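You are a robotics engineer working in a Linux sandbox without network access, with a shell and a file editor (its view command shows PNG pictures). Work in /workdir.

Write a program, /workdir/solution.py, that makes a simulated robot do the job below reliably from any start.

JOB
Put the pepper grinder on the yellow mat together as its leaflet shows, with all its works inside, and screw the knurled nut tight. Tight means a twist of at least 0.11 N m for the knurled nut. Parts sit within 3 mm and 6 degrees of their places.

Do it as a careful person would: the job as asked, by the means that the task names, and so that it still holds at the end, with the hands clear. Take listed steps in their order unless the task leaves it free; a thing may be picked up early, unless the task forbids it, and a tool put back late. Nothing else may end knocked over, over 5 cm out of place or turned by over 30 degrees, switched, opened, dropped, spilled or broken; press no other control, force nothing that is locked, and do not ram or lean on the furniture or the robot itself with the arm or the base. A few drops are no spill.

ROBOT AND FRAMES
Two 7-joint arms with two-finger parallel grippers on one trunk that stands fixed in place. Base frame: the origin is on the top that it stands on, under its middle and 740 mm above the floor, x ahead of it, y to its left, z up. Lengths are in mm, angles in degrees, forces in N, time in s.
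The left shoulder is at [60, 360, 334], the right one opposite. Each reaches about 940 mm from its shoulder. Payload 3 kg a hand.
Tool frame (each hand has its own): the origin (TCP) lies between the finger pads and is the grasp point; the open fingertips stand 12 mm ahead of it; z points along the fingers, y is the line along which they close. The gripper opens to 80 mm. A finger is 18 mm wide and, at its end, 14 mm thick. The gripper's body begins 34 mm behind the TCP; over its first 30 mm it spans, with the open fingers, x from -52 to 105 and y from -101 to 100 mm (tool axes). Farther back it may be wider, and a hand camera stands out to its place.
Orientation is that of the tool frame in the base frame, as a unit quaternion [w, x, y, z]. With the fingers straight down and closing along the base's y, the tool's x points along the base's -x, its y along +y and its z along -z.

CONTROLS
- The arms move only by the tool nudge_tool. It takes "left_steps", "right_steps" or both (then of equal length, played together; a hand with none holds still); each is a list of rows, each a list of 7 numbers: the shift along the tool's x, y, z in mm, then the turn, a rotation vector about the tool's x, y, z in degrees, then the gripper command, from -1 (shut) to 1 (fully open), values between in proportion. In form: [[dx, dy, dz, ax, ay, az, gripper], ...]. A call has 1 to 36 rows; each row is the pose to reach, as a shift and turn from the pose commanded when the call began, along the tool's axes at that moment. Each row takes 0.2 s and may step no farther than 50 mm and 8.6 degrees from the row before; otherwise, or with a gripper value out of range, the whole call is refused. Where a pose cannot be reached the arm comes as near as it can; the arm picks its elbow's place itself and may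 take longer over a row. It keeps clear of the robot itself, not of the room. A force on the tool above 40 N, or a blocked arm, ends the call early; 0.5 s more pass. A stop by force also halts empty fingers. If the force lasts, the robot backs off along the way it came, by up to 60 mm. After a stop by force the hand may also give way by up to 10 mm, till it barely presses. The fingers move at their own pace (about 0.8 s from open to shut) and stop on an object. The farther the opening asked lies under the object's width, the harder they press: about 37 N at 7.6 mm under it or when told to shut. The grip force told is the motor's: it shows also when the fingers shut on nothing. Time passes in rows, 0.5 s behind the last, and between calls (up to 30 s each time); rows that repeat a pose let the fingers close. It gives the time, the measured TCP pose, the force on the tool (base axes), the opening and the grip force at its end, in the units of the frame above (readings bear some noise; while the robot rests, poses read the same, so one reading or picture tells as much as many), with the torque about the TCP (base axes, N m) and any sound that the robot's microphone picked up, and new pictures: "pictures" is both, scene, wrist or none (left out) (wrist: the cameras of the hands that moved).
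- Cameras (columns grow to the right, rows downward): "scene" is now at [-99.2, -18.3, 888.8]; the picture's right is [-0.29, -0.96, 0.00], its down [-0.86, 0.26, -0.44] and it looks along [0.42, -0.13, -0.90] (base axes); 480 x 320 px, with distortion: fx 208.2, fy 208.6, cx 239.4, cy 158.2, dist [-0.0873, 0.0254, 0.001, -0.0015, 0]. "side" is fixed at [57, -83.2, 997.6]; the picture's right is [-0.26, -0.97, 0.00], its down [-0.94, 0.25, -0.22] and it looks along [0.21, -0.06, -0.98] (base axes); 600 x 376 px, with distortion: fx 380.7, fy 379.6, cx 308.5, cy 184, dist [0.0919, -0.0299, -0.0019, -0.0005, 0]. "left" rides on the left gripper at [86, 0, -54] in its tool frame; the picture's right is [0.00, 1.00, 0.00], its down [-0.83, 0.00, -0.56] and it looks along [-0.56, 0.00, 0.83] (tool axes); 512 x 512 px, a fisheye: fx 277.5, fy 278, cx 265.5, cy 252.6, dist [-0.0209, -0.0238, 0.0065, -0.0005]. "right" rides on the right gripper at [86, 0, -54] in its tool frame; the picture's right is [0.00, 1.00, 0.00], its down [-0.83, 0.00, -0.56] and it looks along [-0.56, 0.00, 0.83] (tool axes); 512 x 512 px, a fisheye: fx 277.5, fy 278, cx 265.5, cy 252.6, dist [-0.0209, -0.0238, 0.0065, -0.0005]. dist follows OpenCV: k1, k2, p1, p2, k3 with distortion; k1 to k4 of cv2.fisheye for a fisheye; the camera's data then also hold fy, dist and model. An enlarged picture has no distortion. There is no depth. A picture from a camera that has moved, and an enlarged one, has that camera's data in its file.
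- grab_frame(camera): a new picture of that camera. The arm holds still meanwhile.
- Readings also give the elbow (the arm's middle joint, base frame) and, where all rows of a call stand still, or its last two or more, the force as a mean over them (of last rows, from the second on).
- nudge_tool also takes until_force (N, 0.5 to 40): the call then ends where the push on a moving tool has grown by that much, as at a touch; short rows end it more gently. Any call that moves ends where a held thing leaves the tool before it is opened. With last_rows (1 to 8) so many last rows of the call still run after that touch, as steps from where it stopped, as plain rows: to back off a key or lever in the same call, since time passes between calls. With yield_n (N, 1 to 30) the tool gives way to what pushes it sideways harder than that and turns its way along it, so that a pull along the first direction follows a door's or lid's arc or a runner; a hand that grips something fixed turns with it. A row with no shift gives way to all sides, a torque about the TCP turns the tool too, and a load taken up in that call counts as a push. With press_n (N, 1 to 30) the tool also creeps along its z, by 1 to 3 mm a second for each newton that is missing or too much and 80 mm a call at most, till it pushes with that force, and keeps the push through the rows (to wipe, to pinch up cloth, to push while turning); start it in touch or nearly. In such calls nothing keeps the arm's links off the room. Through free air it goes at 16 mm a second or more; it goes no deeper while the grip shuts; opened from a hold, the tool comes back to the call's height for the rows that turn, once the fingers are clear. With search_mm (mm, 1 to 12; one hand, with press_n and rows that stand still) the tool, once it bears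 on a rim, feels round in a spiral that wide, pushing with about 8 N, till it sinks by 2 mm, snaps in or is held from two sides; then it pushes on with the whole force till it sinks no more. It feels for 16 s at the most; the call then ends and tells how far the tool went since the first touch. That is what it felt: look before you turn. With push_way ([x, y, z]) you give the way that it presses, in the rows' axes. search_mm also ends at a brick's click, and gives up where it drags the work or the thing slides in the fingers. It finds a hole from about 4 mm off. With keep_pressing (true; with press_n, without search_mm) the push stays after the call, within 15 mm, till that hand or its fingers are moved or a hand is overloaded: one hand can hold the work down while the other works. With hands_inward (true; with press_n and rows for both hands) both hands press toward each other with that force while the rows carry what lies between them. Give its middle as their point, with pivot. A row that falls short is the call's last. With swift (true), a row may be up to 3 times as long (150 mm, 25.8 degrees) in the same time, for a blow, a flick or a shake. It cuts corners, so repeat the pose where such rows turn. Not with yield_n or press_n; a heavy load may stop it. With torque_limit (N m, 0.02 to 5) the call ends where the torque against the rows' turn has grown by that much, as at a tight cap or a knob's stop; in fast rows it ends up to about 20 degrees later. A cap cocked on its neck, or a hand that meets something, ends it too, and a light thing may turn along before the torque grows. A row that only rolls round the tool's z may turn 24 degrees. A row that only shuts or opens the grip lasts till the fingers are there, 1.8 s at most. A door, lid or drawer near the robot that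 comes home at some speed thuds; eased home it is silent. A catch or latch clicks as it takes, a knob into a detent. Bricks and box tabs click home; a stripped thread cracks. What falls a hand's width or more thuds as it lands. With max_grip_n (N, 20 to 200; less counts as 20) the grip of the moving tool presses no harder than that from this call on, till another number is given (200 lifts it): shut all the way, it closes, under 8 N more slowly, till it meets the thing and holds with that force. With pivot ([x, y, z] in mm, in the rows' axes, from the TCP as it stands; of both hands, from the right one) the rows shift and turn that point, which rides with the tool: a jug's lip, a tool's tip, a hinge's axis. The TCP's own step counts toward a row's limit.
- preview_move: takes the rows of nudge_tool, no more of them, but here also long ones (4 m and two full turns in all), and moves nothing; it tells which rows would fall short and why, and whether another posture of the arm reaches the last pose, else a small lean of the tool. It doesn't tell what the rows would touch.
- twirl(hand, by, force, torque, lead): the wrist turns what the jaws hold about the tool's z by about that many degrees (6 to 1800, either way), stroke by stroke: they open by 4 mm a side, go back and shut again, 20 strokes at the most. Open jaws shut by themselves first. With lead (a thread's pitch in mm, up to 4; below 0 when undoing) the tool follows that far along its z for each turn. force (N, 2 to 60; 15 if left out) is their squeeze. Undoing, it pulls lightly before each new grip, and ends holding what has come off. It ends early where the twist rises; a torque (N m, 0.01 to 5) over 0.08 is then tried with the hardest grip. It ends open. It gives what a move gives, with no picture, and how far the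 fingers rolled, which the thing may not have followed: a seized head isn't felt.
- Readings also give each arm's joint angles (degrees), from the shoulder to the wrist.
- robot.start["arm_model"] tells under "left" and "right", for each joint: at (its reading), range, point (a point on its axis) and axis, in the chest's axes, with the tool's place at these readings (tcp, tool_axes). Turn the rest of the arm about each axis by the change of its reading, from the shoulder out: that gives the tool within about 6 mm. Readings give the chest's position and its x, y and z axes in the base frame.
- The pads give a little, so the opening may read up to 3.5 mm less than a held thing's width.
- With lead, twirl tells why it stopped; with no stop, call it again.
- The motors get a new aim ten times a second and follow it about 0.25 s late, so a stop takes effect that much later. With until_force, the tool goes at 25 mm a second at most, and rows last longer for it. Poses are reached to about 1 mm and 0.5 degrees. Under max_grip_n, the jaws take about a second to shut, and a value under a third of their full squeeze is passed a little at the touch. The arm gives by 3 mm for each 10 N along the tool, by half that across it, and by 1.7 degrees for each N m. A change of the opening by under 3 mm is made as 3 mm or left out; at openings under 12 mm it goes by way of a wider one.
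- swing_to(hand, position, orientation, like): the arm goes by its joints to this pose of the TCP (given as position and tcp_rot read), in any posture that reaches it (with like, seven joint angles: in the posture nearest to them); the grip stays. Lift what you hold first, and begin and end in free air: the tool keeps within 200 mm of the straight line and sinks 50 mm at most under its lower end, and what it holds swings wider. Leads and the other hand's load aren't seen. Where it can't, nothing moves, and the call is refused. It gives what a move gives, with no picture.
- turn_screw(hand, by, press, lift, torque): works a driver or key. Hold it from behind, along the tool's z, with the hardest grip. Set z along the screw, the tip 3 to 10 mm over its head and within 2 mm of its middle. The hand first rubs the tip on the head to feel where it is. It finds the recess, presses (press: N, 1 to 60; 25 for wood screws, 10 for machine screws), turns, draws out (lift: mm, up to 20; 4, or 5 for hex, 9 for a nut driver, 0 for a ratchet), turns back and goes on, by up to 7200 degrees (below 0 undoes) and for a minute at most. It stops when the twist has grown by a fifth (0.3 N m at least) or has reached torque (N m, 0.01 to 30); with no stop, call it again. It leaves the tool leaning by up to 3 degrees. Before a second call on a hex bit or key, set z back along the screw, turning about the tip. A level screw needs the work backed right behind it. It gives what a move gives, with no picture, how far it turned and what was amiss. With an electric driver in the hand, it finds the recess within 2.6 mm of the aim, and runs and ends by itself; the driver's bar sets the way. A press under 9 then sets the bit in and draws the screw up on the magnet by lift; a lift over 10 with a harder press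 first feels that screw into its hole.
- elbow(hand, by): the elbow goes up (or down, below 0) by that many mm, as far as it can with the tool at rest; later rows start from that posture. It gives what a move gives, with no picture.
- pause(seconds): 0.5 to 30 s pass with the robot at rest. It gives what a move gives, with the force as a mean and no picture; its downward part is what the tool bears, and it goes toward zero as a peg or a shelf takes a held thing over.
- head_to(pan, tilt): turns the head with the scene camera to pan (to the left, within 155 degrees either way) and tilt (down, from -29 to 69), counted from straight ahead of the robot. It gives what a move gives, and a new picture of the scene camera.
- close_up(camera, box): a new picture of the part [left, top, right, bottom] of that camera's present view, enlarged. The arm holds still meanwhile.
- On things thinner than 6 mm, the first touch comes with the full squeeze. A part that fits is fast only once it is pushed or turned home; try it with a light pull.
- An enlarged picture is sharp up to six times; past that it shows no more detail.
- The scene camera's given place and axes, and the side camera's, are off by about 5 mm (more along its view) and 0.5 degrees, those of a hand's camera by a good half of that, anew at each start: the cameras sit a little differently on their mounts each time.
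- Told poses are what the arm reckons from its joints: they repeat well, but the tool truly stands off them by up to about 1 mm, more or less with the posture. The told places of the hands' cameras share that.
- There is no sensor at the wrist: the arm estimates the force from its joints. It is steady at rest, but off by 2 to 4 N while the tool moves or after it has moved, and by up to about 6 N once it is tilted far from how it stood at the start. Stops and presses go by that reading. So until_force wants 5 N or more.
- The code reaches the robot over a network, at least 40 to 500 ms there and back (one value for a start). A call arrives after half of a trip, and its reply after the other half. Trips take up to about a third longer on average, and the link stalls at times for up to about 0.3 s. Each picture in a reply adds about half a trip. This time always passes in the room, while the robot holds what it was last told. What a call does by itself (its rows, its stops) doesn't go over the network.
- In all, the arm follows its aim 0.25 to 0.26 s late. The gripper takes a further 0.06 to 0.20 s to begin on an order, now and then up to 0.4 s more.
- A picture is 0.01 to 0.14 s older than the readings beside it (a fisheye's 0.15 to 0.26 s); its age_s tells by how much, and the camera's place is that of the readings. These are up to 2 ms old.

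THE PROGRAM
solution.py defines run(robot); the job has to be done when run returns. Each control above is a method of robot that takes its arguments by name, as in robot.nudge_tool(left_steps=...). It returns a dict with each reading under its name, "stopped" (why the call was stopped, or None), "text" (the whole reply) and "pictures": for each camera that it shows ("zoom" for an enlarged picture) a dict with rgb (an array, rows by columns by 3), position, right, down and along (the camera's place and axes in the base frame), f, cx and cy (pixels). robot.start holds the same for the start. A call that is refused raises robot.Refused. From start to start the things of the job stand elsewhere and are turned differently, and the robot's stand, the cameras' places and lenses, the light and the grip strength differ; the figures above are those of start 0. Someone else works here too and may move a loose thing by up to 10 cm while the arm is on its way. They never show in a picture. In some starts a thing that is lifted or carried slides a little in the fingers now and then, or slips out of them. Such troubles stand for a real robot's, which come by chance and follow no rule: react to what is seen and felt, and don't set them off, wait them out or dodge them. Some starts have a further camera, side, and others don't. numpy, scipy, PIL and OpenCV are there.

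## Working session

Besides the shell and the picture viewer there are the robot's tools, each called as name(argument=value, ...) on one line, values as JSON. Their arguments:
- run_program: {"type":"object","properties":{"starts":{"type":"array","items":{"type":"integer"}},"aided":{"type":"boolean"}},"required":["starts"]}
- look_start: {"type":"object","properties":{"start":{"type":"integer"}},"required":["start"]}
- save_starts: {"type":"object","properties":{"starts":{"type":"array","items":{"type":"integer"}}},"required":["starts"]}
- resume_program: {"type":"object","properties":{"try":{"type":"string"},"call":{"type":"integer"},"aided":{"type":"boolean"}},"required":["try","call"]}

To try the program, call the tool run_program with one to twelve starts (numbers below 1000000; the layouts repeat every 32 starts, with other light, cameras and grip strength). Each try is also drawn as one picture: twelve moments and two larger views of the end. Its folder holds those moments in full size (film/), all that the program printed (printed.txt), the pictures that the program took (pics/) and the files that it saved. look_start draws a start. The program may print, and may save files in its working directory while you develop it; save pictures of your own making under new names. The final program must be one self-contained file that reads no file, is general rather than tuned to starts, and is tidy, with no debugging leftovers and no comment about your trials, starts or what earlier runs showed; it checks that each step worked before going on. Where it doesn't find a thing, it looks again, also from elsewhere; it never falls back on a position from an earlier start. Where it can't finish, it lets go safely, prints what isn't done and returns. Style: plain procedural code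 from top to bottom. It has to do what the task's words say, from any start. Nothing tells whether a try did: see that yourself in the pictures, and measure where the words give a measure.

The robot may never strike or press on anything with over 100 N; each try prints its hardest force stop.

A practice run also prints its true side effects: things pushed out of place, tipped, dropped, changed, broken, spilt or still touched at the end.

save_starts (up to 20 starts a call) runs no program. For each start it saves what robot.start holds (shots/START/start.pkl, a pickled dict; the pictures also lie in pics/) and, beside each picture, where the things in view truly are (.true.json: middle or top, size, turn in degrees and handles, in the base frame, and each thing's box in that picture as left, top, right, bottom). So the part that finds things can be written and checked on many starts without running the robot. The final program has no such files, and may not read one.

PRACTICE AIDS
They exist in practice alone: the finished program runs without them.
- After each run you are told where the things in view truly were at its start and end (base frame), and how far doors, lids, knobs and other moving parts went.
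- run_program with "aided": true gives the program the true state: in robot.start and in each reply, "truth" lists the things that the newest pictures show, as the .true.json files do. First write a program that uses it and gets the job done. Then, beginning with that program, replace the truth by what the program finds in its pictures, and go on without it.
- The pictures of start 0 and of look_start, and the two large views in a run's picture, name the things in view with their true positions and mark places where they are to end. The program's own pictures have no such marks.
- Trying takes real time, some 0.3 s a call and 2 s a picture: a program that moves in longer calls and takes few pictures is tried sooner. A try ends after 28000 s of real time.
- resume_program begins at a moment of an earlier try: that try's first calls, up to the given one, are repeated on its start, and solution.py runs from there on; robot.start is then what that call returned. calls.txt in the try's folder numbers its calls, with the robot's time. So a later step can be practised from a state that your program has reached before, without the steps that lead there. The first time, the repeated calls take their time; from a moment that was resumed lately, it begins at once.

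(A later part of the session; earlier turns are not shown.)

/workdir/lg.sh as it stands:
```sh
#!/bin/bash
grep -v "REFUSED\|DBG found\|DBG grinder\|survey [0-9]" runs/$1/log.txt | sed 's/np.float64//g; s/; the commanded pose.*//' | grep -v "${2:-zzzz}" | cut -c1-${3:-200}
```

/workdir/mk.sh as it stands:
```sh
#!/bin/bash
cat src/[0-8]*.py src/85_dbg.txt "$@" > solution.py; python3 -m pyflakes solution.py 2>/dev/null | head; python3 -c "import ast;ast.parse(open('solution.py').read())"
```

```bash
cd /workdir && cat src/85_dbg.txt; cat /tmp/h65.txt; cat src/50_hand.py
```

```text
import pickle,time
import builtins
_LOGF=[]
def print(*a):
    if not _LOGF: _LOGF.append(open('log.txt','w'))
    t=' '.join(map(str,a)); _LOGF[0].write(t+'\n'); _LOGF[0].flush()
    if t.startswith(('Looking','Not fin','The pepper','calls','OUT')): builtins.print(f'[{NOW[0]}]',t[:170])
np.set_printoptions(precision=2,suppress=True,linewidth=200)
N={'grinder spindle':'spindle','grinding cone':'cone','grinding ring':'ring','grinder spring':'spring','grinder body':'body','guide bush':'bush','grinder head':'head','knurled nut':'nut'}
DBG=[]; LOG=[]; WASHELD={}; RAW={}; TRUTH={}; NOW=[0,0]
def pack(v): return dict(rgb=np.clip(v.rgb,0,255).astype('u1'),f=v.f,cx=v.centre[0],cy=v.centre[1],position=v.position,right=v.axes[0],down=v.axes[1],along=v.axes[2])
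_best_fit=best_fit
def best_fit(name,views,poses,doubt,mount,mount_doubt=0.0,**kw):
    import inspect
    tag=[f.function for f in inspect.stack(0)[1:6] if f.function not in ('look_at','fit_any_yaw','slid_load','swung_load')][0]; pose=poses[0]
    r=_best_fit(name,views,poses,doubt,mount,mount_doubt,**kw)
    if tag in('examine','<listcomp>'): return r
    if tag=='look_round': print('  survey spindle',r.pose,r.found,'T',TRUTH.get(name)); return r
    print(f'  [{NOW[0]}] fit {len(LOG)}',tag,name,r.pose,'d',r.pose-pose,'found',r.found,'T',TRUTH.get(name))
    LOG.append(dict(tag=tag,name=name,pics=[pack(v) for v in views],guess=np.array(pose,float),doubt=np.array(doubt,float),md=mount_doubt,mount0=mount,pose=r.pose.copy(),mount=r.mount,found=r.found,call=NOW[0],truth=TRUTH.get(name)))
    return r
_find_loose=find_loose_parts
def find_loose_parts(job,plans,cells):
    t0=time.process_time(); _find_loose(job,plans,cells)
    print(f'  [{NOW[0]}] survey {job.looks} cpu %.0f'%(time.process_time()-t0),'missing',[n for n in SHAPES if n not in job.places],{n:(middle_of(n,p)[:2]-TRUTH[n][:2]).round().tolist()+[round(tilt_of(p)),TRUTH[n][4]] for n,p in job.places.items() if n in TRUTH})
    pickle.dump(dict(plans=[dict(pack(p),rgb=cv2.imencode('.jpg',pack(p)['rgb'],[1,96])[1]) for p in plans],places=dict(job.places),done=list(job.done),mat=job.mat,truth=dict(TRUTH)),open(f'survey{job.looks}.pkl','wb'))
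_enter=enter
def enter(job,arm,ways):
    ok=_enter(job,arm,ways); w=arm.way
    if not ok: print(f'  [{NOW[0]}] enter: none of',len(ways))
    else: print(f'  [{NOW[0]}] enter #{[x is w for x in ways].index(True)} of {len(ways)} lean %.0f'%np.degrees(np.arcsin(w.rots[-1][2,0])*-1),'arc' if np.abs(w.rots[0]-w.rots[-1]).max()>0.01 else '','cost %.1f gap %.0f'%(w.cost,w.gap),w.path[-1],arm.joints.round())
    return ok
_make_job=make_job; JOB=[]
def make_job(robot):
    JOB.append(_make_job(robot)); return JOB[0]
_run=run
def run(robot):
    instrument(robot)
    try: _run(robot)
    finally: pickle.dump(LOG,open('log.pkl','wb')); print('calls',NOW[0],'cpu',time.process_time())
def instrument(robot):
    def note(r):
        for t in r.get('truth',[]) or []:
            if t['name'] in N:
                n=N[t['name']]; new=np.array([*t['centre'],t['yaw'],t['tilt']])
                if n in TRUTH and JOB:
                    old=TRUTH[n]; held=any(a.load is not None and a.load.name==n for a in JOB[0].arms.values())
                    if not held and (np.linalg.norm(new[:2]-old[:2])>4 or abs(new[4]-old[4])>3) and not WASHELD.get(n): print(f'  [{NOW[0]}] !! truth moved',n,old,'->',new)
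                    WASHELD[n]=held
                TRUTH[n]=new; RAW[n]=t
    note(robot.start)
    for m in ('nudge_tool','twirl','swing_to','preview_move','close_up','grab_frame','pause','head_to','elbow'):
        def wrap(f,m):
            def g(**kw):
                try: r=f(**kw)
                except robot.Refused as e: print(f'  [{NOW[0]}] REFUSED',m,e); raise
                NOW[0]+=1
                note(r)
                ex=[l[:230] for l in r['text'].split('\n') if l and 'stops so far' not in l and not l.startswith(('left_','right_','chest','head pan','time_s','right joints','left joints'))]
                if m=='preview_move': ex=[e[:150] for e in ex] if 'fall short' in r['text'] else []
                if m in('close_up','grab_frame'): ex=[]
                if ex: print(f'  [{NOW[0]}] >>',m,ex)
                return r
            return g
        setattr(robot,m,wrap(getattr(robot,m),m))
_mj=make_job
def make_job(robot):
    robot.start['pictures']=pickle.load(open('/workdir/shots/1/start.pkl','rb'))['pictures']
    return _mj(robot)
def rel(a,b): return (TRUTH[a][3]-TRUTH[b][3]+45)%90-45 if a in TRUTH else 99
_play=play
def play(job,arm,rows,position,rot,**o):
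    r=_play(job,arm,rows,position,rot,**o)
    print(f'  [{NOW[0]}] REL head %.0f cone %.0f nut %.0f spindle %.0f'%(rel('head','spindle'),rel('cone','spindle'),(TRUTH['nut'][3]-TRUTH['spindle'][3])%360,TRUTH['spindle'][3]),'z %.1f F %.0f open %.0f'%(arm.position[2],arm.force[2],arm.opening),'body %.0f bush %.0f ring %.0f spring %.0f'%tuple((TRUTH[n][3]-TRUTH['spindle'][3])%360 if n in TRUTH else -1 for n in ('body','bush','ring','spring')),RAW['body'].get('foot_top_z'),'tilt',TRUTH['head'][4],TRUTH['spindle'][4],RAW['head'].get('foot_top_z'),RAW['nut'].get('foot_top_z'))
    return r
def look_at_nut(job,arm):
    slide(job, arm, nut_grip(job), tool_axes(heading(-arm.rot[:, 0])))
    if room_to_wind(arm, arm.joints) < STROKE - 5:
        wind(job, arm, arm.aim, room_to_wind(arm, arm.joints) - STROKE)
    job.robot.close_up(camera='right',box=[150,100,380,330])
    job.places['nut']=np.array([*(TRUTH['nut'][:2]+OFF),MAT+SEAT['nut']-0.5,0,0,0])
    return -0.5
def _run(robot):
    global OFF
    job=make_job(robot); arm=job.arms['right']; job.done=list(SHAPES)[:-1]
    robot.grab_frame(camera='right'); arm.jaws=WIDTH['nut']+JAW_ROOM
    OFF=arm.position[:2]-TRUTH['nut'][:2]; print('OUT off',OFF,arm.position,arm.opening)
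    job.places['nut']=np.array([*arm.position[:2],MAT+SEAT['nut'],0,0,0])
    experiment(job,arm)
# ---------------------------------------------------------------- taking and setting down

def look_at(job, arm, name, pose, doubt):
    """Fits a part to one new picture of it."""
    return fit_any_yaw(name, [close_look(job, arm, surface(name, pose))], pose, doubt, arm.mount, arm.mount_doubt)


def load_pose(arm, rot=None):
    rot = arm.rot if rot is None else rot
    return pose_of(arm.position + rot @ arm.load.foot, rot @ arm.load.rot)


def load_points(arm):
    return surface(arm.load.name, pose_of(arm.load.foot, arm.load.rot))


def loaded_boxes(arm):
    return np.vstack([hand_boxes(arm.load.opening), [[load_points(arm).min(0), load_points(arm).max(0)]]])


def note_load(arm, pose):
    arm.load.foot, arm.load.rot = (pose[:3] - arm.position) @ arm.rot, arm.rot.T @ turn_of(pose[3:])


def slid_load(job, arm):
    """Fits the load to a new picture; where that fits poorly, it may have slid down between the pads."""
    name, pose, lean = arm.load.name, load_pose(arm), 2 if arm.load.tilt < STANDING else 5
    views, doubts = [close_look(job, arm, surface(name, pose))], ([1.5, 1.5, 2, lean, lean, 4], arm.mount, arm.mount_doubt)
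    fits = [fit_any_yaw(name, views, pose, *doubts)]
    if fits[0].found[0] < PLAIN:
        slides = np.arange(5, size_of(name)[1] - FINGERTIPS[name], 4)
        fits += [fit_any_yaw(name, views, pose - [0, 0, by, 0, 0, 0], *doubts) for by in slides]
    return best_of(fits, 0.12)


def swung_load(job, arm):
    """Fits a long load that is held level to a new picture; it may have swung down between the pads."""
    name, pose = arm.load.name, load_pose(arm)
    swings = [Rot.from_rotvec(arm.rot[:, 1] * angle, degrees=True).as_matrix() for angle in sorted(range(-90, 91, 6), key=abs)]
    poses = [pose_of(arm.position + swing @ (pose[:3] - arm.position), swing @ turn_of(pose[3:])) for swing in swings]
    poses = [other for other in poses if tilt_of(other) < tilt_of(pose) + 7]
    view = close_look(job, arm, np.vstack([surface(name, other) for other in poses]))
    return best_fit(name, [view], poses, [4, 4, 4, 3, 3, 3], arm.mount, arm.mount_doubt)


def check_load(job, arm):
    """Sees how the part sits in the hand now."""
    may_swing = arm.load.tilt > STANDING and size_of(arm.load.name)[1] > 50
    note_load(arm, (swung_load if may_swing else slid_load)(job, arm).pose)


def upright(arm):
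    """The tool's orientation that is nearest to its present one and has the load upright."""
    pose = load_pose(arm)
    return turn_of([pose[3], pose[4], 0]).T @ arm.rot


def hand_depth(rot, boxes):
    """How far boxes in the tool frame reach down below the TCP."""
    return -(box_corners(boxes) @ rot[2]).min()


def make_grip(rot, along, width, cost, lift=0):
    """A grip at a point along a part's axis, or by lift off it; up is the most upright direction that the pads have."""
    return SimpleNamespace(rot=rot, along=along, width=width, cost=cost, lift=lift, up=unit(UP - rot[2, 1] * rot[:, 1]))


def grip_place(pose, grip):
    """Where the TCP goes for a grip, and how far the pads then reach down past the point that they are to grip."""
    point = pose[:3] + turn_of(pose[3:])[:, 2] * grip.along + grip.lift * grip.up
    short = max(0, hand_depth(grip.rot, hand_boxes(grip.width + JAW_ROOM)) + 2 - point[2]) / grip.up[2]
    return point + short * grip.up, np.abs(grip.up @ grip.rot) @ [9, 0, 12] - short


def will_thread(name, lean):
    """Whether a part in a grip at this lean can be put on the spindle. The nut has to be turned by the wrist alone."""
    return lean < 6 and (name != "nut" or lean > -6)


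def standing_grips(name, pose):
    choices = []
    for lean, yaw in product(LEANS, pose[5] + np.arange(0, 360, 90 if name == "spindle" else 15)):
        rot, cost = tool_axes(yaw, lean), abs(lean) / 12 + (0 if will_thread(name, lean) else 6)
        choices.append(make_grip(rot, FINGERTIPS[name] + hand_depth(rot, hand_boxes(0)[:4]), WIDTH[name], cost))
    return choices


def toppled_grips(name, pose):
    """The best of these lean far toward the part's top, which leaves room for turning it up; the worst only serve to move it."""
    axis, along = turn_of(pose[3:])[:, 2], FINGERTIPS[name] + 6
    leans = [(180, lean, ((45 - lean) / 14) ** 2) for lean in (45, 40, 35, 28, 20, 10, -10, -25, -40)]
    leans += [(0, lean, ((65 + lean) / 14) ** 2) for lean in (-65, -60, -55, -48, -38, -25, -12, 0, 15, 30)]
    if tilt_of(pose) > UPSIDE_DOWN:
        along, yaws = min(along, size_of(name)[1] - along), range(0, 360, 20)
        return [make_grip(tool_axes(yaw, lean), along, WIDTH[name], cost) for yaw in yaws for _, lean, cost in leans if cost < 25]
    choices = []
    for (half_turn, lean, cost), roll in product(leans, (0, -12, 12, -24, 24)):
        rot = Rot.from_rotvec(roll * axis, degrees=True).as_matrix() @ tool_axes(heading(axis) + half_turn, lean)
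        choices.append(make_grip(rot, along, WIDTH[name], min(cost, 22) + abs(roll) / 4))
        if name == "spindle" and cost > 5:
            choices.append(make_grip(rot, 47, WIDTH[name], 21 + abs(roll) / 4))
    for quarter_turn, lean in product((90, -90), LEANS if name in END_FACES else ()):
        rot = spin(heading(axis)) @ turn_of([0, tilt_of(pose) - 90, 0]) @ tool_axes(quarter_turn, lean)
        length, lift = END_FACES[name]
        choices.append(make_grip(rot, length / 2, length, 25 + abs(lean) / 20, lift))
    return choices


def times_in_vain(job, rot):
    """How often the hand has tried much this orientation for the present part, to no avail."""
    return sum(np.abs(rot - other).max() < 0.25 for other in job.in_vain)


def grips(job, arm, name, without=(), worst=np.inf):
    """Ways down to a part on the table, the best first."""
    pose, by_width, others = job.places[name], {}, obstacles(job, [name, *without])
    for grip in (standing_grips if tilt_of(pose) < STANDING else toppled_grips)(name, pose):
        place, hold = grip_place(pose, grip)
        boxes = hand_boxes(grip.width + JAW_ROOM)
        if grip.cost < worst and hold > 3.5 and gap_to_points(place, grip.rot, boxes, surface(name, pose)) > 1:
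            way = way_down(arm, np.linspace(place + HOVER * grip.up, place, 4), grip.rot, FREE_AIR + place[2])
            way.grip, way.cost = grip, grip.cost + 5 * times_in_vain(job, grip.rot)
            by_width.setdefault(grip.width, []).append(way)
    return best_first(way for width, ways in by_width.items() for way in rank(job, arm, ways, hand_boxes(width + JAW_ROOM), others))


def examine(job, arm, name, view):
    """Makes sure, with pictures from more sides, in which of its ways a part rests."""
    pose, points = job.places[name], surface(name, job.places[name])
    views = [view] + views_round(job, arm, points, 0, points[:, 2].max() + np.array([50, 90, 140]))
    rests = [(tilt, yaw) for tilt in SHAPES[name]["rests"] for yaw in range(0, 360, 20 if tilt % 180 else 360)]
    poses = [pose] + [resting_pose(name, middle_of(name, pose), tilt, yaw, 0) for tilt, yaw in rests]
    seen = best_of([fit_any_yaw(name, views, guess, [3, 3, 0.5, 0.01, 0.01, 10], arm.mount, arm.mount_doubt) for guess in poses], 0.07)
    print('DBG examined', name, seen.pose, seen.found, TRUTH.get(name))
    if seen.found.mean() < IN_SIGHT:
        raise Retry(f"the {name} is not where it was")
    job.places[name] = seen.pose


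def close_on(job, arm, name, grip, place):
    """Lowers the fingers about a part and shuts them; where they land on something low, they shut just above it."""
    arm.jaws = grip.width + JAW_ROOM
    slide(job, arm, place + 0.8 * HOVER * grip.up)
    if not slide(job, arm, place, step=5, until_force=8):
        slide(job, arm, arm.position + 2 * grip.up)
    if np.linalg.norm(arm.position - place) < 15:
        set_jaws(job, arm, 0, max_grip_n=GRIP)
    if abs(arm.opening - grip.width + 1) > 4 or arm.opening < 1:
        set_jaws(job, arm, grip.width + JAW_ROOM)
        job.in_vain.append(grip.rot)
        raise Retry(f"the fingers didn't shut on the {name}")


def take(job, arm, name, examined=False):
    """Grips a part on the table and lifts it into free air. Tells whether there was a way to it."""
    arm.jaws, pose = WIDTH[name] + JAW_ROOM, job.places[name]
    if not enter(job, arm, grips(job, arm, name)):
        return False
    view = close_look(job, arm, surface(name, pose))
    seen = fit_any_yaw(name, [view], pose, [3, 3, 0.5, 0.01, 0.01, 5], arm.mount, arm.mount_doubt)
    if seen.found[0] < PLAIN and not examined:
        examine(job, arm, name, view)
        return take(job, arm, name, True)
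    if seen.found[0] < IN_SIGHT:
        raise Retry(f"the {name} is not where it was")
    job.places[name], grip = seen.pose, arm.way.grip
    place = grip_place(seen.pose, grip)[0]
    close_on(job, arm, name, grip, place)
    pose = job.places.pop(name)
    pose[:3] += arm.rot[:, 1] * np.dot(arm.position - place, arm.rot[:, 1])
    arm.load = SimpleNamespace(name=name, width=arm.opening, opening=grip.width + JAW_ROOM, tilt=tilt_of(pose))
    note_load(arm, pose)
    leave(job, arm)
    check_load(job, arm)
    return True


def inside_mat(job, place):
    return cv2.pointPolygonTest(job.mat, tuple(map(float, place[:2])), True)


def handiness(job, arm, name, spots):
    """How good places on the table are for a part: over 0 well on the mat, in easy reach and clear of the leaflet."""
    inside = np.array([inside_mat(job, spot) for spot in spots])
    reach = np.linalg.norm(spots[:, :2] - arm.shoulder[:2], axis=1)
    return np.min([inside - 28, reach - (345 if name in ("spindle", "nut") else 300), 660 - reach, gap_to_leaflet(job, spots) - 50], axis=0)


def openness(job, arm, name, spots):
    """The room about places on the table, and how good they are for a part, all in all."""
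    points = obstacles(job, [name])[::3]
    room = (np.linalg.norm(spots[:, None, :2] - points[:, :2], axis=2) + 25 * (points[:, 2] < 40)).min(1)
    return room, np.minimum(room, 130) + 1.5 * np.minimum(handiness(job, arm, name, spots), 50)


def free_spots(job, arm, name):
    """Roomy places on the mat, the best first."""
    low, high = job.mat.min(0), job.mat.max(0)
    spots = np.array([[x, y, MAT] for x in np.arange(low[0], high[0], 15) for y in np.arange(low[1], high[1], 15)])
    spots = spots[handiness(job, arm, name, spots) > 8]
    (room, merit), chosen = openness(job, arm, name, spots), []
    for k in np.argsort(-merit):
        if room[k] > 32 + size_of(name)[0] and all(np.linalg.norm(spots[k] - spot) > 35 for spot in chosen):
            chosen.append(spots[k])
    return chosen


def putting_turns(arm):
    """Orientations of the tool in which to let the load go, each with a cost.

    A toppled part is turned so far that it drops on its foot; failing that, on to its side; failing that, not at all.
    """
    if arm.load.tilt < STANDING:
        return [(upright(arm), 0.0)]
    name, turns = arm.load.name, []
    foot = FOOT_RADIUS if name == "spindle" else SHAPES[name]["profile"][0][0]
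    tipping, on_side = np.degrees(np.arctan2(2 * foot, size_of(name)[1])), SHAPES[name]["rests"][1]
    for lean in range(-69, 64, 3):
        rot = tool_axes(0, lean)
        tilt = tilt_of(load_pose(arm, rot))
        if tilt < 0.7 * tipping:
            turns.append((rot, 8 * tilt / tipping))
        elif on_side - 20 < tilt < on_side + 8 < arm.load.tilt - 10:
            turns.append((rot, 12 + abs(tilt - on_side) / 6))
        elif abs(tilt - arm.load.tilt) < 2 or (abs(arm.load.rot[1, 2]) > 0.9 and lean % 24 == 0):
            turns.append((rot, 28.0))
    return turns


def resting_place(arm, spot, rot):
    """The TCP's place for having the load down on a spot, and how much higher the hand has to stay for its own sake."""
    points = load_points(arm) @ rot.T
    place = spot - [*points.mean(0)[:2], points[:, 2].min()]
    return place, max(0, hand_depth(rot, hand_boxes(0)) + 1.5 - place[2])


def next_grip_cost(job, arm, name, pose, worst):
    """How awkward a part will be to take once it is in this pose; 40 if there is no grip better than worst."""
    later = SimpleNamespace(**{**vars(job), "places": {**job.places, name: pose}})
    return min([way.cost for way in grips(later, arm, name, worst=worst)] + [40])


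def ways_to_spot(job, arm, spot, cost):
    """Ways down to a spot with the load; their cost includes that of the grip that comes next."""
    name, ways, outlook = arm.load.name, [], {}
    for unturned, turn_cost in putting_turns(arm):
        for rot in (spin(turn) @ unturned for turn in range(0, 360, 20)):
            place, drop = resting_place(arm, spot, rot)
            stops = np.linspace(place + (drop + HOVER) * UP, place + drop * UP, 4)
            ways.append(way_down(arm, stops, rot, FREE_AIR + stops[-1, 2], cost + turn_cost + drop / 2.5))
    ways = rank(job, arm, ways, loaded_boxes(arm), obstacles(job))[:50]
    for way in ways:
        pose = load_pose(arm, way.rots[-1])
        tilt = min(SHAPES[name]["rests"], key=lambda rest: abs(rest - tilt_of(pose)))
        yaw = 10 * round(heading(turn_of(pose[3:])[:, 2]) / 10) if tilt % 180 else 0
        if (tilt, yaw) not in outlook:
            final = name == "spindle" and tilt == 0
            outlook[tilt, yaw] = 0 if final else next_grip_cost(job, arm, name, resting_pose(name, spot, tilt, yaw, 0), 9)
        way.spot, way.cost = spot, way.cost + outlook[tilt, yaw]
    return ways


def set_down(job, arm, blocked_way=None):
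    """Puts the part in the hand on a free spot of the mat, and out of a way that it blocked.

    A load that touches down too high on two spots hangs lower than it seems.
    """
    name, spots, was_standing = arm.load.name, free_spots(job, arm, arm.load.name), arm.load.tilt < STANDING
    spots.sort(key=lambda spot: blocked_way is not None and is_in_way(blocked_way, name, np.append(spot, [0, 0, 0]), 12))
    touched_before = False
    for first in range(0, min(12, len(spots)), 3):
        ways = best_first(way for k, spot in enumerate(spots[first:first + 3]) for way in ways_to_spot(job, arm, spot, 1.5 * k))
        if not enter(job, arm, ways):
            continue
        check_load(job, arm)
        rot = upright(arm) if was_standing else arm.rot
        place, drop = resting_place(arm, arm.way.spot, rot)
        if slide(job, arm, place + (drop + 8) * UP, rot, step=10, until_force=8):
            lowest = max(place[2] - 2, hand_depth(rot, hand_boxes(0)) + 1)
            slide(job, arm, [*place[:2], lowest], step=2, until_force=6)
        if touched_before or arm.position[2] < place[2] + drop + 12:
            job.places[name] = load_pose(arm) * [1, 1, 0, 0, 0, 1] + [0, 0, MAT, 0, 0, 0]
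            let_go(job, arm)
            leave(job, arm)
            if not was_standing:
                raise Retry(f"the toppled {name} has been turned")
            return
        touched_before = True
    raise GiveUp(f"there is no room to set the {name} down")


def let_go(job, arm):
    opening, arm.load = arm.load.opening, None
    set_jaws(job, arm, opening)
```

```bash
cd /workdir && for r in 067_start71 067_start65; do echo == $r; ./lg.sh $r | awk '/DBG insert head/{f=1} f{print; n++} n>34{exit}' | cut -c1-210; done
python3 - <<'E'
import glob,re
for s in range(80,92):
    L=[l.split() for l in open(f'runs/068_start{s}/calls.txt')]
    # runs of nudges between close_ups at the end
    seq=[];c=0;t0=0
    for l in L:
        if l[3]=='nudge_tool': c+=1
        else:
            if c: seq.append(c)
            c=0
    print(s,seq[-24:])
E
```

```text
== 067_start71
DBG insert head ((0.0), (0.0)) depth 42.22493570463439 of 42.299998576507434 [ 2.3 -0.6 -0.1]
  [335] enter #0 of 4 lean -0  cost 0.0 gap 25 [454.12 -84.35 140.23] [ 37.   2.  -1. 144.   0.  34.  23.]
  [336] fit 50 look_before_pressing head [454.04 -83.54  91.32  -0.27  -0.23  13.3 ] d [-0.08  0.81 -0.71 -0.27 -0.23  0.3 ] found [0.84] T [454. -83. 110. 106.   0.]
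DBG press head 7 0.06735576042296998 [-0.6 -1.5  4.4] [92.0, 128.0]
DBG press head 10 0.06735576042296998 [-1.4 -3.2 10.9] [92.0, 128.0]
DBG press head 20 -0.13264423957704707 [-2.5 -4.5 20.4] [92.0, 128.0]
  [348] enter #0 of 4 lean -0  cost 0.0 gap 25 [454.04 -83.54 160.33] [  35.    7.   -1.  137.   -0.   36. -159.]
  [350] fit 51 look_at_spindle spindle [454.29 -84.29   0.32   0.01   0.    12.72] d [ 0.24 -0.75  0.02  0.01  0.   -0.28] found [0.56] T [454. -83.  67.  13.   0.]
  [351] fit 52 is_seated head [454.36 -84.29  91.74   0.16   0.33  13.03] d [ 0.07  0.01 -0.28  0.16  0.33  0.31] found [0.86] T [454. -83. 110. 106.   0.]
  REL seated head 3.0 [92.0, 128.0] spindle yaw error -0.275734505233423
  [355] enter #0 of 164 lean -12  cost 7.0 gap 25 [ 385.96 -292.76   16.9 ] [  9.   6.   2. 160.  -2.  27.  -1.]
  [356] fit 53 take nut [ 384.91 -292.86    0.14    0.     -0.      0.29] d [-1.05 -0.1  -0.16  0.   -0.    0.23] found [0.74] T [ 386. -292.    9. -175.    0.]
  [362] fit 54 check_load nut [ 385.82 -292.79  198.18    0.69   -0.91    0.27] d [ 0.51  0.18 -2.15  0.69 -0.91 -0.02] found [0.58] T [ 386. -292.  207. -175.    0.]
  [362] fit 55 check_load nut [ 386.5  -292.66  197.57    0.49   -1.4     0.35] d [ 1.19  0.31  2.23  0.49 -1.4   0.06] found [0.69] T [ 386. -292.  207. -175.    0.]
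  [362] fit 56 check_load nut [ 384.5  -293.13  190.49    0.28    0.09    0.35] d [-0.81 -0.16 -0.85  0.28  0.09  0.06] found [0.2] T [ 386. -292.  207. -175.    0.]
  [362] fit 57 check_load nut [ 386.64 -291.84  189.91   -0.83    0.28    0.3 ] d [ 1.33  1.13  2.58 -0.83  0.28  0.01] found [0.16] T [ 386. -292.  207. -175.    0.]
  [362] enter: none of 0
  [365] enter #0 of 47 lean -13  cost 0.9 gap 25 [300.7  -52.1   19.02] [ 48.  12.   4. 149.   4.  32.  12.]
  [366] fit 58 check_load nut [301.04 -51.91  49.16   0.62  -0.98  20.26] d [ 0.04 -0.01 -2.71  0.62 -0.98 -0.  ] found [0.67] T [ 301.  -51.   58. -155.    1.]
  [366] fit 59 check_load nut [301.47 -51.59  48.63   0.81  -1.25  20.37] d [ 0.46  0.32  1.76  0.81 -1.25  0.1 ] found [0.67] T [ 301.  -51.   58. -155.    1.]
  [366] fit 60 check_load nut [302.31 -50.81  46.49   0.38  -0.06  20.13] d [ 1.3   1.1   3.61  0.38 -0.06 -0.14] found [0.37] T [ 301.  -51.   58. -155.    1.]
  [366] fit 61 check_load nut [302.3  -49.79  41.62  -0.27   0.59  20.19] d [ 1.29  2.12  2.75 -0.27  0.59 -0.08] found [0.16] T [ 301.  -51.   58. -155.    1.]
  [368] >> nudge_tool ["stopped in row 5 (right hand): the force on the tool changed by as much as was asked
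  [374] enter #0 of 160 lean -0  cost 0.8 gap 24 [301.18 -51.84  15.3 ] [  6.  14.  38. 155. -33.  16. -95.]
  [375] fit 62 take nut [301.76 -52.09   0.14   0.    -0.    20.28] d [ 0.59 -0.25 -0.16  0.   -0.    0.01] found [0.67] T [ 301.  -51.    9. -155.    0.]
  [379] enter #0 of 11 lean -0  cost 3.3 gap 25 [301.18 -51.84  67.5 ] [ 50.  10.   2. 157.  -1.  13.  92.]
  [384] enter #0 of 15 lean -0  cost 2.3 gap 25 [301.18 -51.84  67.5 ] [ 51.  10.   1. 157.  -1.  13.  13.]
  [389] enter #0 of 15 lean -0  cost 2.3 gap 25 [301.18 -51.84  67.5 ] [ 54.  10.  -2. 157.   1.  13. -89.]
DBG examined nut [300.81 -51.43  -0.45   0.    -0.    17.51] [0.25 0.22 0.47 0.57] [ 301.  -51.    9. -155.    0.]
  [394] enter #0 of 158 lean -0  cost 0.9 gap 25 [300.81 -51.43  14.55] [  6.  14.  38. 155. -33.  16. -91.]
  [395] fit 63 take nut [301.26 -51.92  -0.4    0.     0.    17.4 ] d [ 0.45 -0.49  0.05  0.    0.   -0.11] found [0.67] T [ 301.  -51.    9. -155.    0.]
  [401] fit 64 check_load nut [299.31 -52.25 199.15   0.16   1.13  17.42] d [-1.01 -0.48 -0.35  0.16  1.13  0.02] found [0.66] T [ 300.  -51.  209. -156.    0.]
  [401] fit 65 check_load nut [299.15 -52.24 199.03   0.15   1.17  17.38] d [-1.17 -0.47  4.53  0.15  1.17 -0.02] found [0.7] T [ 300.  -51.  209. -156.    0.]
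  [401] fit 66 check_load nut [300.17 -52.4  190.14   0.26  -0.03  17.45] d [-0.15 -0.63 -0.35  0.26 -0.03  0.05] found [0.2] T [ 300.  -51.  209. -156.    0.]
  [401] fit 67 check_load nut [299.31 -52.15 189.16   0.41  -0.58  17.41] d [-1.01 -0.38  2.67  0.41 -0.58  0.01] found [0.22] T [ 300.  -51.  209. -156.    0.]
== 067_start65
DBG insert head ((0.0), (0.0)) depth 39.590166264539135 of 42.299995546198375 [ 2.4 -0.8  0.3]
  [249] enter #0 of 4 lean -0  cost 0.0 gap 25 [ 453.91 -218.    140.76] [ 18.  -6.  -1. 154.  -0.  32. -65.]
  [250] fit 49 look_before_pressing head [ 453.85 -217.93   95.22   -0.3    -0.41   -7.29] d [-0.06  0.06  2.65 -0.3  -0.41  0.47] found [0.87] T [ 453. -218.  114.   -4.    0.]
DBG press head 7 1.9355200682654186 [ 0.5 -2.   9.1] [94.0, 130.0]
DBG press head 10 1.5355200682654413 [-1.1 -2.4 14.2] [94.0, 130.0]
DBG press head 20 -0.4644799317345587 [-0.5 -2.1 19. ] [92.0, 128.0]
  [262] enter #0 of 4 lean -0  cost 0.0 gap 25 [ 453.85 -217.93  160.86] [ 18.  -6.  -1. 154.   0.  32. -65.]
  [264] fit 50 look_at_spindle spindle [ 453.85 -217.83    0.26   -0.     -0.     -8.04] d [ 0.    0.1  -0.04 -0.   -0.   -0.28] found [0.59] T [ 453. -218.   67.  -98.    0.]
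  [265] fit 51 is_seated head [ 453.94 -217.68   91.54   -0.09   -0.22   -7.72] d [ 0.09  0.15 -0.42 -0.09 -0.22  0.32] found [0.87] T [ 453. -217.  110.   -4.    0.]
  REL seated head 4.0 [92.0, 128.0] spindle yaw error -0.040200971592383894
  [269] enter #0 of 124 lean 24  cost 8.2 gap 25 [ 266.73 -192.66   17.92] [  39.    2.    1.  164.   -4.   38. -182.]
  [270] fit 52 take nut [ 267.32 -191.64    0.12   -0.      0.     -0.32] d [ 0.59  1.02 -0.17 -0.    0.   -0.35] found [0.57] T [ 266. -192.    9.   31.    0.]
  [271] enter: none of 0
  [271] enter: none of 0
  [271] enter: none of 0
DBG examined nut [ 267.32 -191.65    0.12   -0.      0.      0.19] [0.58] [ 266. -192.    9.   31.    0.]
  [274] enter #0 of 125 lean 24  cost 8.1 gap 25 [ 267.32 -191.65   17.74] [  39.    2.    1.  163.   -4.   38. -182.]
  [275] fit 53 take nut [ 267.28 -191.84   -0.05   -0.      0.      0.27] d [-0.04 -0.19 -0.17 -0.    0.    0.08] found [0.6] T [ 266. -192.    9.   31.    0.]
  [281] fit 54 check_load nut [ 266.21 -193.68  199.11   -1.14    1.34    0.29] d [-1.01 -1.8  -0.73 -1.14  1.34  0.02] found [0.52] T [ 266. -193.  208.   31.    0.]
  [281] fit 55 check_load nut [ 265.85 -190.97  197.09    0.07   -0.18    0.2 ] d [-1.37  0.91  2.25  0.07 -0.18 -0.07] found [0.17] T [ 266. -193.  208.   31.    0.]
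  [281] fit 56 check_load nut [ 267.57 -192.24  190.03   -0.15   -0.29    0.27] d [ 0.35 -0.36 -0.82 -0.15 -0.29  0.  ] found [0.17] T [ 266. -193.  208.   31.    0.]
  [281] fit 57 check_load nut [ 267.07 -192.64  189.65    0.49   -0.68    0.27] d [-0.15 -0.76  2.8   0.49 -0.68 -0.  ] found [0.17] T [ 266. -193.  208.   31.    0.]
  [281] enter: none of 0
  [284] enter #0 of 43 lean 22  cost 0.8 gap 25 [331.56 -65.59  18.74] [  41.   16.    6.  140.   -2.   46. -177.]
  [285] fit 58 check_load nut [330.47 -67.65  52.14  -0.24   0.09  -0.1 ] d [-0.67 -0.34  0.07 -0.24  0.09 -0.39] found [0.55] T [331. -66.  61.  31.   2.]
  [285] fit 59 check_load nut [330.07 -68.12  49.8    0.36  -0.08  -0.02] d [-1.07 -0.81  2.74  0.36 -0.08 -0.31] found [0.21] T [331. -66.  61.  31.   2.]
  [285] fit 60 check_load nut [331.28 -66.88  43.22  -0.35   0.17   0.35] d [ 0.14  0.43  0.16 -0.35  0.17  0.06] found [0.2] T [331. -66.  61.  31.   2.]
  [285] fit 61 check_load nut [331.08 -67.96  41.46   0.41  -0.27   0.29] d [-0.06 -0.64  2.4   0.41 -0.27 -0.  ] found [0.08] T [331. -66.  61.  31.   2.]
  [293] enter #0 of 188 lean -0  cost 0.8 gap 25 [331.   -66.77  15.3 ] [  4.  15.  36. 154. -33.  16. -94.]
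  [294] fit 62 take nut [332.79 -65.43   0.07  -0.     0.     0.41] d [ 1.79  1.34 -0.23 -0.    0.    0.51] found [0.78] T [331. -66.   9.  31.   0.]
  [300] fit 63 check_load nut [329.02 -66.98 199.41   0.3    1.32   0.41] d [-1.43  0.21 -0.66  0.3   1.32  0.  ] found [0.66] T [329. -67. 208.  31.   0.]
  [300] fit 64 check_load nut [328.84 -66.94 199.27   0.33   1.37   0.47] d [-1.61  0.26  4.2   0.33  1.37  0.06] found [0.63] T [329. -67. 208.  31.   0.]
  [300] fit 65 check_load nut [331.15 -67.34 190.13   0.25   0.83   0.45] d [ 0.7  -0.14 -0.94  0.25  0.83  0.05] found [0.23] T [329. -67. 208.  31.   0.]
  [300] fit 66 check_load nut [329.54 -67.08 189.09   0.46  -0.42   0.35] d [-0.91  0.11  2.01  0.46 -0.42 -0.06] found [0.22] T [329. -67. 208.  31.   0.]
  [303] enter #0 of 5 lean -1  cost 0.0 gap 25 [ 454.51 -218.11  143.77] [  28.   -7.    1.  156.   -2.   30. -114.]
80 [1, 1, 1, 1, 1, 1, 5, 2, 1, 9, 8, 8, 8, 8, 8, 8, 8, 2, 16, 21, 16, 21, 16, 21]
81 [9, 2, 1, 1, 5, 2, 1, 9, 8, 8, 8, 8, 8, 8, 8, 1, 16, 19, 16, 13, 16, 21, 16, 21]
82 [1, 1, 1, 1, 1, 1, 5, 2, 1, 9, 8, 8, 8, 8, 8, 8, 8, 2, 16, 21, 16, 21, 16, 21]
83 [1, 1, 5, 1, 5, 1, 5, 2, 1, 9, 8, 8, 8, 8, 8, 8, 8, 1, 16, 21, 16, 21, 16, 21]
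84 [10, 2, 1, 1, 5, 2, 1, 9, 8, 8, 8, 8, 8, 8, 8, 1, 16, 21, 16, 21, 16, 9, 16, 21]
85 [1, 1, 1, 1, 1, 1, 5, 2, 1, 9, 8, 8, 8, 8, 8, 8, 8, 1, 16, 21, 16, 21, 16, 21]
86 [1, 5, 1, 6, 1, 1, 5, 2, 1, 9, 8, 8, 8, 8, 8, 8, 8, 1, 16, 21, 16, 21, 16, 21]
87 [1, 1, 1, 1, 1, 1, 5, 2, 1, 9, 8, 8, 8, 8, 8, 8, 8, 1, 16, 21, 16, 21, 16, 21]
88 [1, 1, 1, 1, 1, 1, 5, 2, 1, 9, 8, 8, 8, 8, 8, 8, 8, 2, 16, 21, 16, 21, 16, 21]
89 [1, 1, 1, 1, 1, 1, 5, 2, 1, 9, 8, 8, 8, 8, 8, 8, 8, 2, 16, 21, 16, 21, 16, 21]
90 [1, 1, 1, 1, 1, 1, 5, 2, 1, 9, 8, 8, 8, 8, 8, 8, 8, 1, 16, 21, 16, 21, 16, 21]
91 [1, 1, 1, 1, 1, 1, 5, 2, 1, 9, 8, 8, 8, 8, 8, 8, 8, 1, 16, 21, 16, 21, 16, 21]
```

```bash
cd /workdir && cat > /tmp/q.txt <<'E'
_play=play
_LAST=[None]
def play(job,arm,rows,position,rot,**o):
    try:
        return _play(job,arm,rows,position,rot,**o)
    finally:
        if 'bush' in job.done and 'head' in TRUTH:
            import inspect
            tag='/'.join(f.function for f in inspect.stack(0)[1:5])
            print(f'  [{NOW[0]}] RELP head %.0f cone %.0f spindle %.0f'%((TRUTH['head'][3]-TRUTH['spindle'][3]+45)%90-45,(TRUTH['cone'][3]-TRUTH['spindle'][3]+45)%90-45,TRUTH['spindle'][3]),'z %.1f F %.0f'%(arm.position[2],arm.force[2]),tag)
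_tr=take_readings
def take_readings(job,reply):
    job.t=reply.get('time_s'); return _tr(job,reply)
_cl=close_look
def close_look(job,*a,**k):
    r=_cl(job,*a,**k)
    if 'bush' in job.done and 'head' in TRUTH: print(f'  [{NOW[0]}] RELL t {job.t} head %.0f spindle %.0f'%((TRUTH['head'][3]-TRUTH['spindle'][3]+45)%90-45,TRUTH['spindle'][3]))
    return r
E
grep -n "def close_look" -A12 src/*.py | head -30; ./mk.sh /tmp/p.txt /tmp/q.txt
```

```text
src/30_fit.py:186:def close_look(job, arm, points):
src/30_fit.py-187-    """An enlarged picture that shows these points."""
src/30_fit.py-188-    pixels = fisheye_pixels(arm.lens, *mounted(camera_of(arm), arm.mount), points)
src/30_fit.py-189-    half = np.clip(np.ptp(pixels, axis=0).max() / 2 + 12, 43, 200)
src/30_fit.py-190-    middle = np.clip((pixels.min(0) + pixels.max(0)) / 2, half, 511 - half)
src/30_fit.py-191-    box = [int(round(edge)) for edge in (*(middle - half), *(middle + half))]
src/30_fit.py-192-    return make_view(job.robot.close_up(camera=arm.name, box=box)["pictures"]["zoom"])
src/30_fit.py-193-
src/30_fit.py-194-
```

run_program(starts=[80,71,91], aided=true)

```text
start 80: the program ran to its end; ended at 1778 s after 971 calls; force stops 0; side effects: none; picture: runs/069_start80/film.png
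truly, at the start (base frame, mm): grinder spindle middle [338.0, -108.0, 67.0], turned -150.0 degrees; grinding cone middle [412.0, -93.0, 9.0], turned -51.0 degrees; grinding ring middle [343.0, -288.0, 9.0], turned 36.0 degrees; grinder spring middle [184.0, -124.0, 10.0], turned -35.0 degrees; grinder body middle [158.0, -53.0, 43.0], turned -137.0 degrees; guide bush middle [171.0, -395.0, 6.0], turned -170.0 degrees; grinder head middle [260.0, -330.0, 18.0], turned 1.0 degrees; knurled nut middle [229.0, -157.0, 9.0], turned 177.0 degrees; leaflet middle [571.0, -222.0, 133.0], turned -90.0 degrees; cheese slate middle [375.0, 45.0, 7.0], turned -90.0 degrees; leaflet middle [584.0, 245.0, 133.0], turned -90.0 degrees; goat cheese box middle [375.0, 130.0, 14.0], turned -80.0 degrees; cheese safe roof middle [240.0, 82.0, 16.0], turned -90.0 degrees; leaflet middle [901.0, 55.0, 133.0], turned 90.0 degrees; cheese safe frame middle [278.0, 245.0, 57.0], turned -90.0 degrees
truly, at the end (base frame, mm): grinder spindle middle [339.0, -108.0, 67.0], turned -106.0 degrees; grinding cone middle [339.0, -108.0, 15.0], turned -18.0 degrees; grinding ring middle [339.0, -109.0, 15.0], turned 93.0 degrees; grinder spring middle [339.0, -108.0, 33.0], turned 70.0 degrees; grinder body middle [339.0, -108.0, 49.0], turned 22.0 degrees; guide bush middle [339.0, -108.0, 92.0], turned -33.0 degrees; grinder head middle [339.0, -108.0, 110.0], turned 162.0 degrees; knurled nut middle [339.0, -108.0, 136.0], turned 68.0 degrees; cheese slate middle [375.0, 45.0, 7.0], turned -90.0 degrees; cheese safe roof middle [240.0, 82.0, 16.0], turned -90.0 degrees; goat cheese box middle [375.0, 130.0, 14.0], turned -80.0 degrees; gauze panel middle [338.0, 400.0, 48.0], turned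 -90.0 degrees; gauze panel middle [296.0, 400.0, 48.0], turned -90.0 degrees; leaflet middle [571.0, -222.0, 133.0], turned -90.0 degrees; gauze panel middle [254.0, 400.0, 48.0], turned -90.0 degrees; gauze panel middle [212.0, 400.0, 48.0], turned -90.0 degrees
[175] Looking round again: the body slipped out of the fingers.
[209] Looking round again: the body slipped out of the fingers.
[240] Looking round again: the body had to be pushed aside.
[285] Looking round again: the toppled body has been turned.
[348] Looking round again: the head slipped out of the fingers.
[381] Looking round again: the bush slipped out of the fingers.
[487] Looking round again: the toppled head has been turned.
[550] Looking round again: the toppled head has been turned.
[582] Looking round again: the head slipped out of the fingers.
[962] The pepper grinder is put together and its nut is tight.
[965] calls 965 cpu 239.99563518

start 71: the program ran to its end; ended at 1194 s after 571 calls; force stops 0; side effects: none; picture: runs/069_start71/film.png
truly, at the start (base frame, mm): grinder spindle middle [453.0, -83.0, 67.0], turned 13.0 degrees; grinding cone middle [444.0, -256.0, 9.0], turned 20.0 degrees; grinding ring middle [307.0, -205.0, 9.0], turned 77.0 degrees; grinder spring middle [436.0, -139.0, 10.0], turned -94.0 degrees; grinder body middle [302.0, -63.0, 43.0], turned -77.0 degrees; guide bush middle [188.0, -63.0, 6.0], turned -174.0 degrees; grinder head middle [236.0, -217.0, 18.0], turned -17.0 degrees; knurled nut middle [386.0, -292.0, 9.0], turned -175.0 degrees; leaflet middle [638.0, -161.0, 133.0], turned -90.0 degrees; cheese slate middle [425.0, 95.0, 7.0], turned -90.0 degrees; leaflet middle [634.0, 295.0, 133.0], turned -90.0 degrees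; goat cheese box middle [425.0, 180.0, 14.0], turned -80.0 degrees; cheese safe roof middle [290.0, 132.0, 16.0], turned -90.0 degrees; cheese safe frame middle [328.0, 295.0, 57.0], turned -90.0 degrees; leaflet middle [951.0, 105.0, 133.0], turned 90.0 degrees
truly, at the end (base frame, mm): grinder spindle middle [456.0, -87.0, 67.0], turned -174.0 degrees; grinding cone middle [457.0, -86.0, 15.0], turned 7.0 degrees; grinding ring middle [456.0, -87.0, 15.0], turned -51.0 degrees; grinder spring middle [457.0, -86.0, 33.0], turned -99.0 degrees; grinder body middle [456.0, -87.0, 49.0], turned 42.0 degrees; guide bush middle [456.0, -86.0, 92.0], turned 26.0 degrees; grinder head middle [457.0, -86.0, 110.0], turned -85.0 degrees; knurled nut middle [456.0, -87.0, 136.0], turned 67.0 degrees; cheese slate middle [425.0, 95.0, 7.0], turned -90.0 degrees; leaflet middle [638.0, -161.0, 133.0], turned -90.0 degrees; cheese safe roof middle [290.0, 132.0, 16.0], turned -90.0 degrees; goat cheese box middle [425.0, 180.0, 14.0], turned -80.0 degrees; gauze panel middle [346.0, 450.0, 48.0], turned -90.0 degrees; gauze panel middle [388.0, 450.0, 48.0], turned -90.0 degrees; gauze panel middle [304.0, 450.0, 48.0], turned -90.0 degrees; gauze panel middle [262.0, 450.0, 48.0], turned -90.0 degrees
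[166] Looking round again: the body slipped out of the fingers.
[568] The pepper grinder is put together and its nut is tight.
[571] calls 571 cpu 86.191261588

start 91: the program ran to its end; ended at 1119 s after 574 calls; force stops 0; side effects: none; picture: runs/069_start91/film.png
truly, at the start (base frame, mm): grinder spindle middle [362.0, -378.0, 67.0], turned 180.0 degrees; grinding cone middle [174.0, -538.0, 9.0], turned -84.0 degrees; grinding ring middle [397.0, -502.0, 9.0], turned -118.0 degrees; grinder spring middle [316.0, -582.0, 10.0], turned 126.0 degrees; grinder body middle [267.0, -353.0, 43.0], turned -4.0 degrees; guide bush middle [348.0, -439.0, 6.0], turned 93.0 degrees; grinder head middle [186.0, -623.0, 18.0], turned -52.0 degrees; knurled nut middle [369.0, -644.0, 9.0], turned -148.0 degrees; leaflet middle [634.0, -5.0, 133.0], turned -90.0 degrees; leaflet middle [626.0, -477.0, 133.0], turned -94.0 degrees; goat cheese box middle [425.0, -120.0, 14.0], turned -80.0 degrees; cheese slate middle [425.0, -205.0, 7.0], turned -90.0 degrees; cheese safe frame middle [328.0, -5.0, 57.0], turned -90.0 degrees; gauze panel middle [388.0, 150.0, 48.0], turned -90.0 degrees; gauze panel middle [346.0, 150.0, 48.0], turned -90.0 degrees
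truly, at the end (base frame, mm): grinder spindle middle [450.0, -342.0, 67.0], turned -26.0 degrees; grinding cone middle [451.0, -341.0, 15.0], turned 156.0 degrees; grinding ring middle [451.0, -342.0, 15.0], turned -24.0 degrees; grinder spring middle [450.0, -341.0, 33.0], turned -98.0 degrees; grinder body middle [451.0, -342.0, 49.0], turned 68.0 degrees; guide bush middle [450.0, -342.0, 92.0], turned 162.0 degrees; grinder head middle [450.0, -342.0, 110.0], turned 62.0 degrees; knurled nut middle [450.0, -342.0, 136.0], turned -46.0 degrees; cheese slate middle [425.0, -205.0, 7.0], turned -90.0 degrees; leaflet middle [626.0, -477.0, 133.0], turned -94.0 degrees; goat cheese box middle [425.0, -120.0, 14.0], turned -80.0 degrees; cheese safe roof middle [290.0, -168.0, 16.0], turned -90.0 degrees; gauze panel middle [346.0, 150.0, 48.0], turned -90.0 degrees; gauze panel middle [388.0, 150.0, 48.0], turned -90.0 degrees; gauze panel middle [304.0, 150.0, 48.0], turned -90.0 degrees; cheese safe frame middle [328.0, -5.0, 57.0], turned -90.0 degrees
[271] Looking round again: the head is not where it was.
[571] The pepper grinder is put together and its nut is tight.
[574] calls 574 cpu 88.029573083
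```

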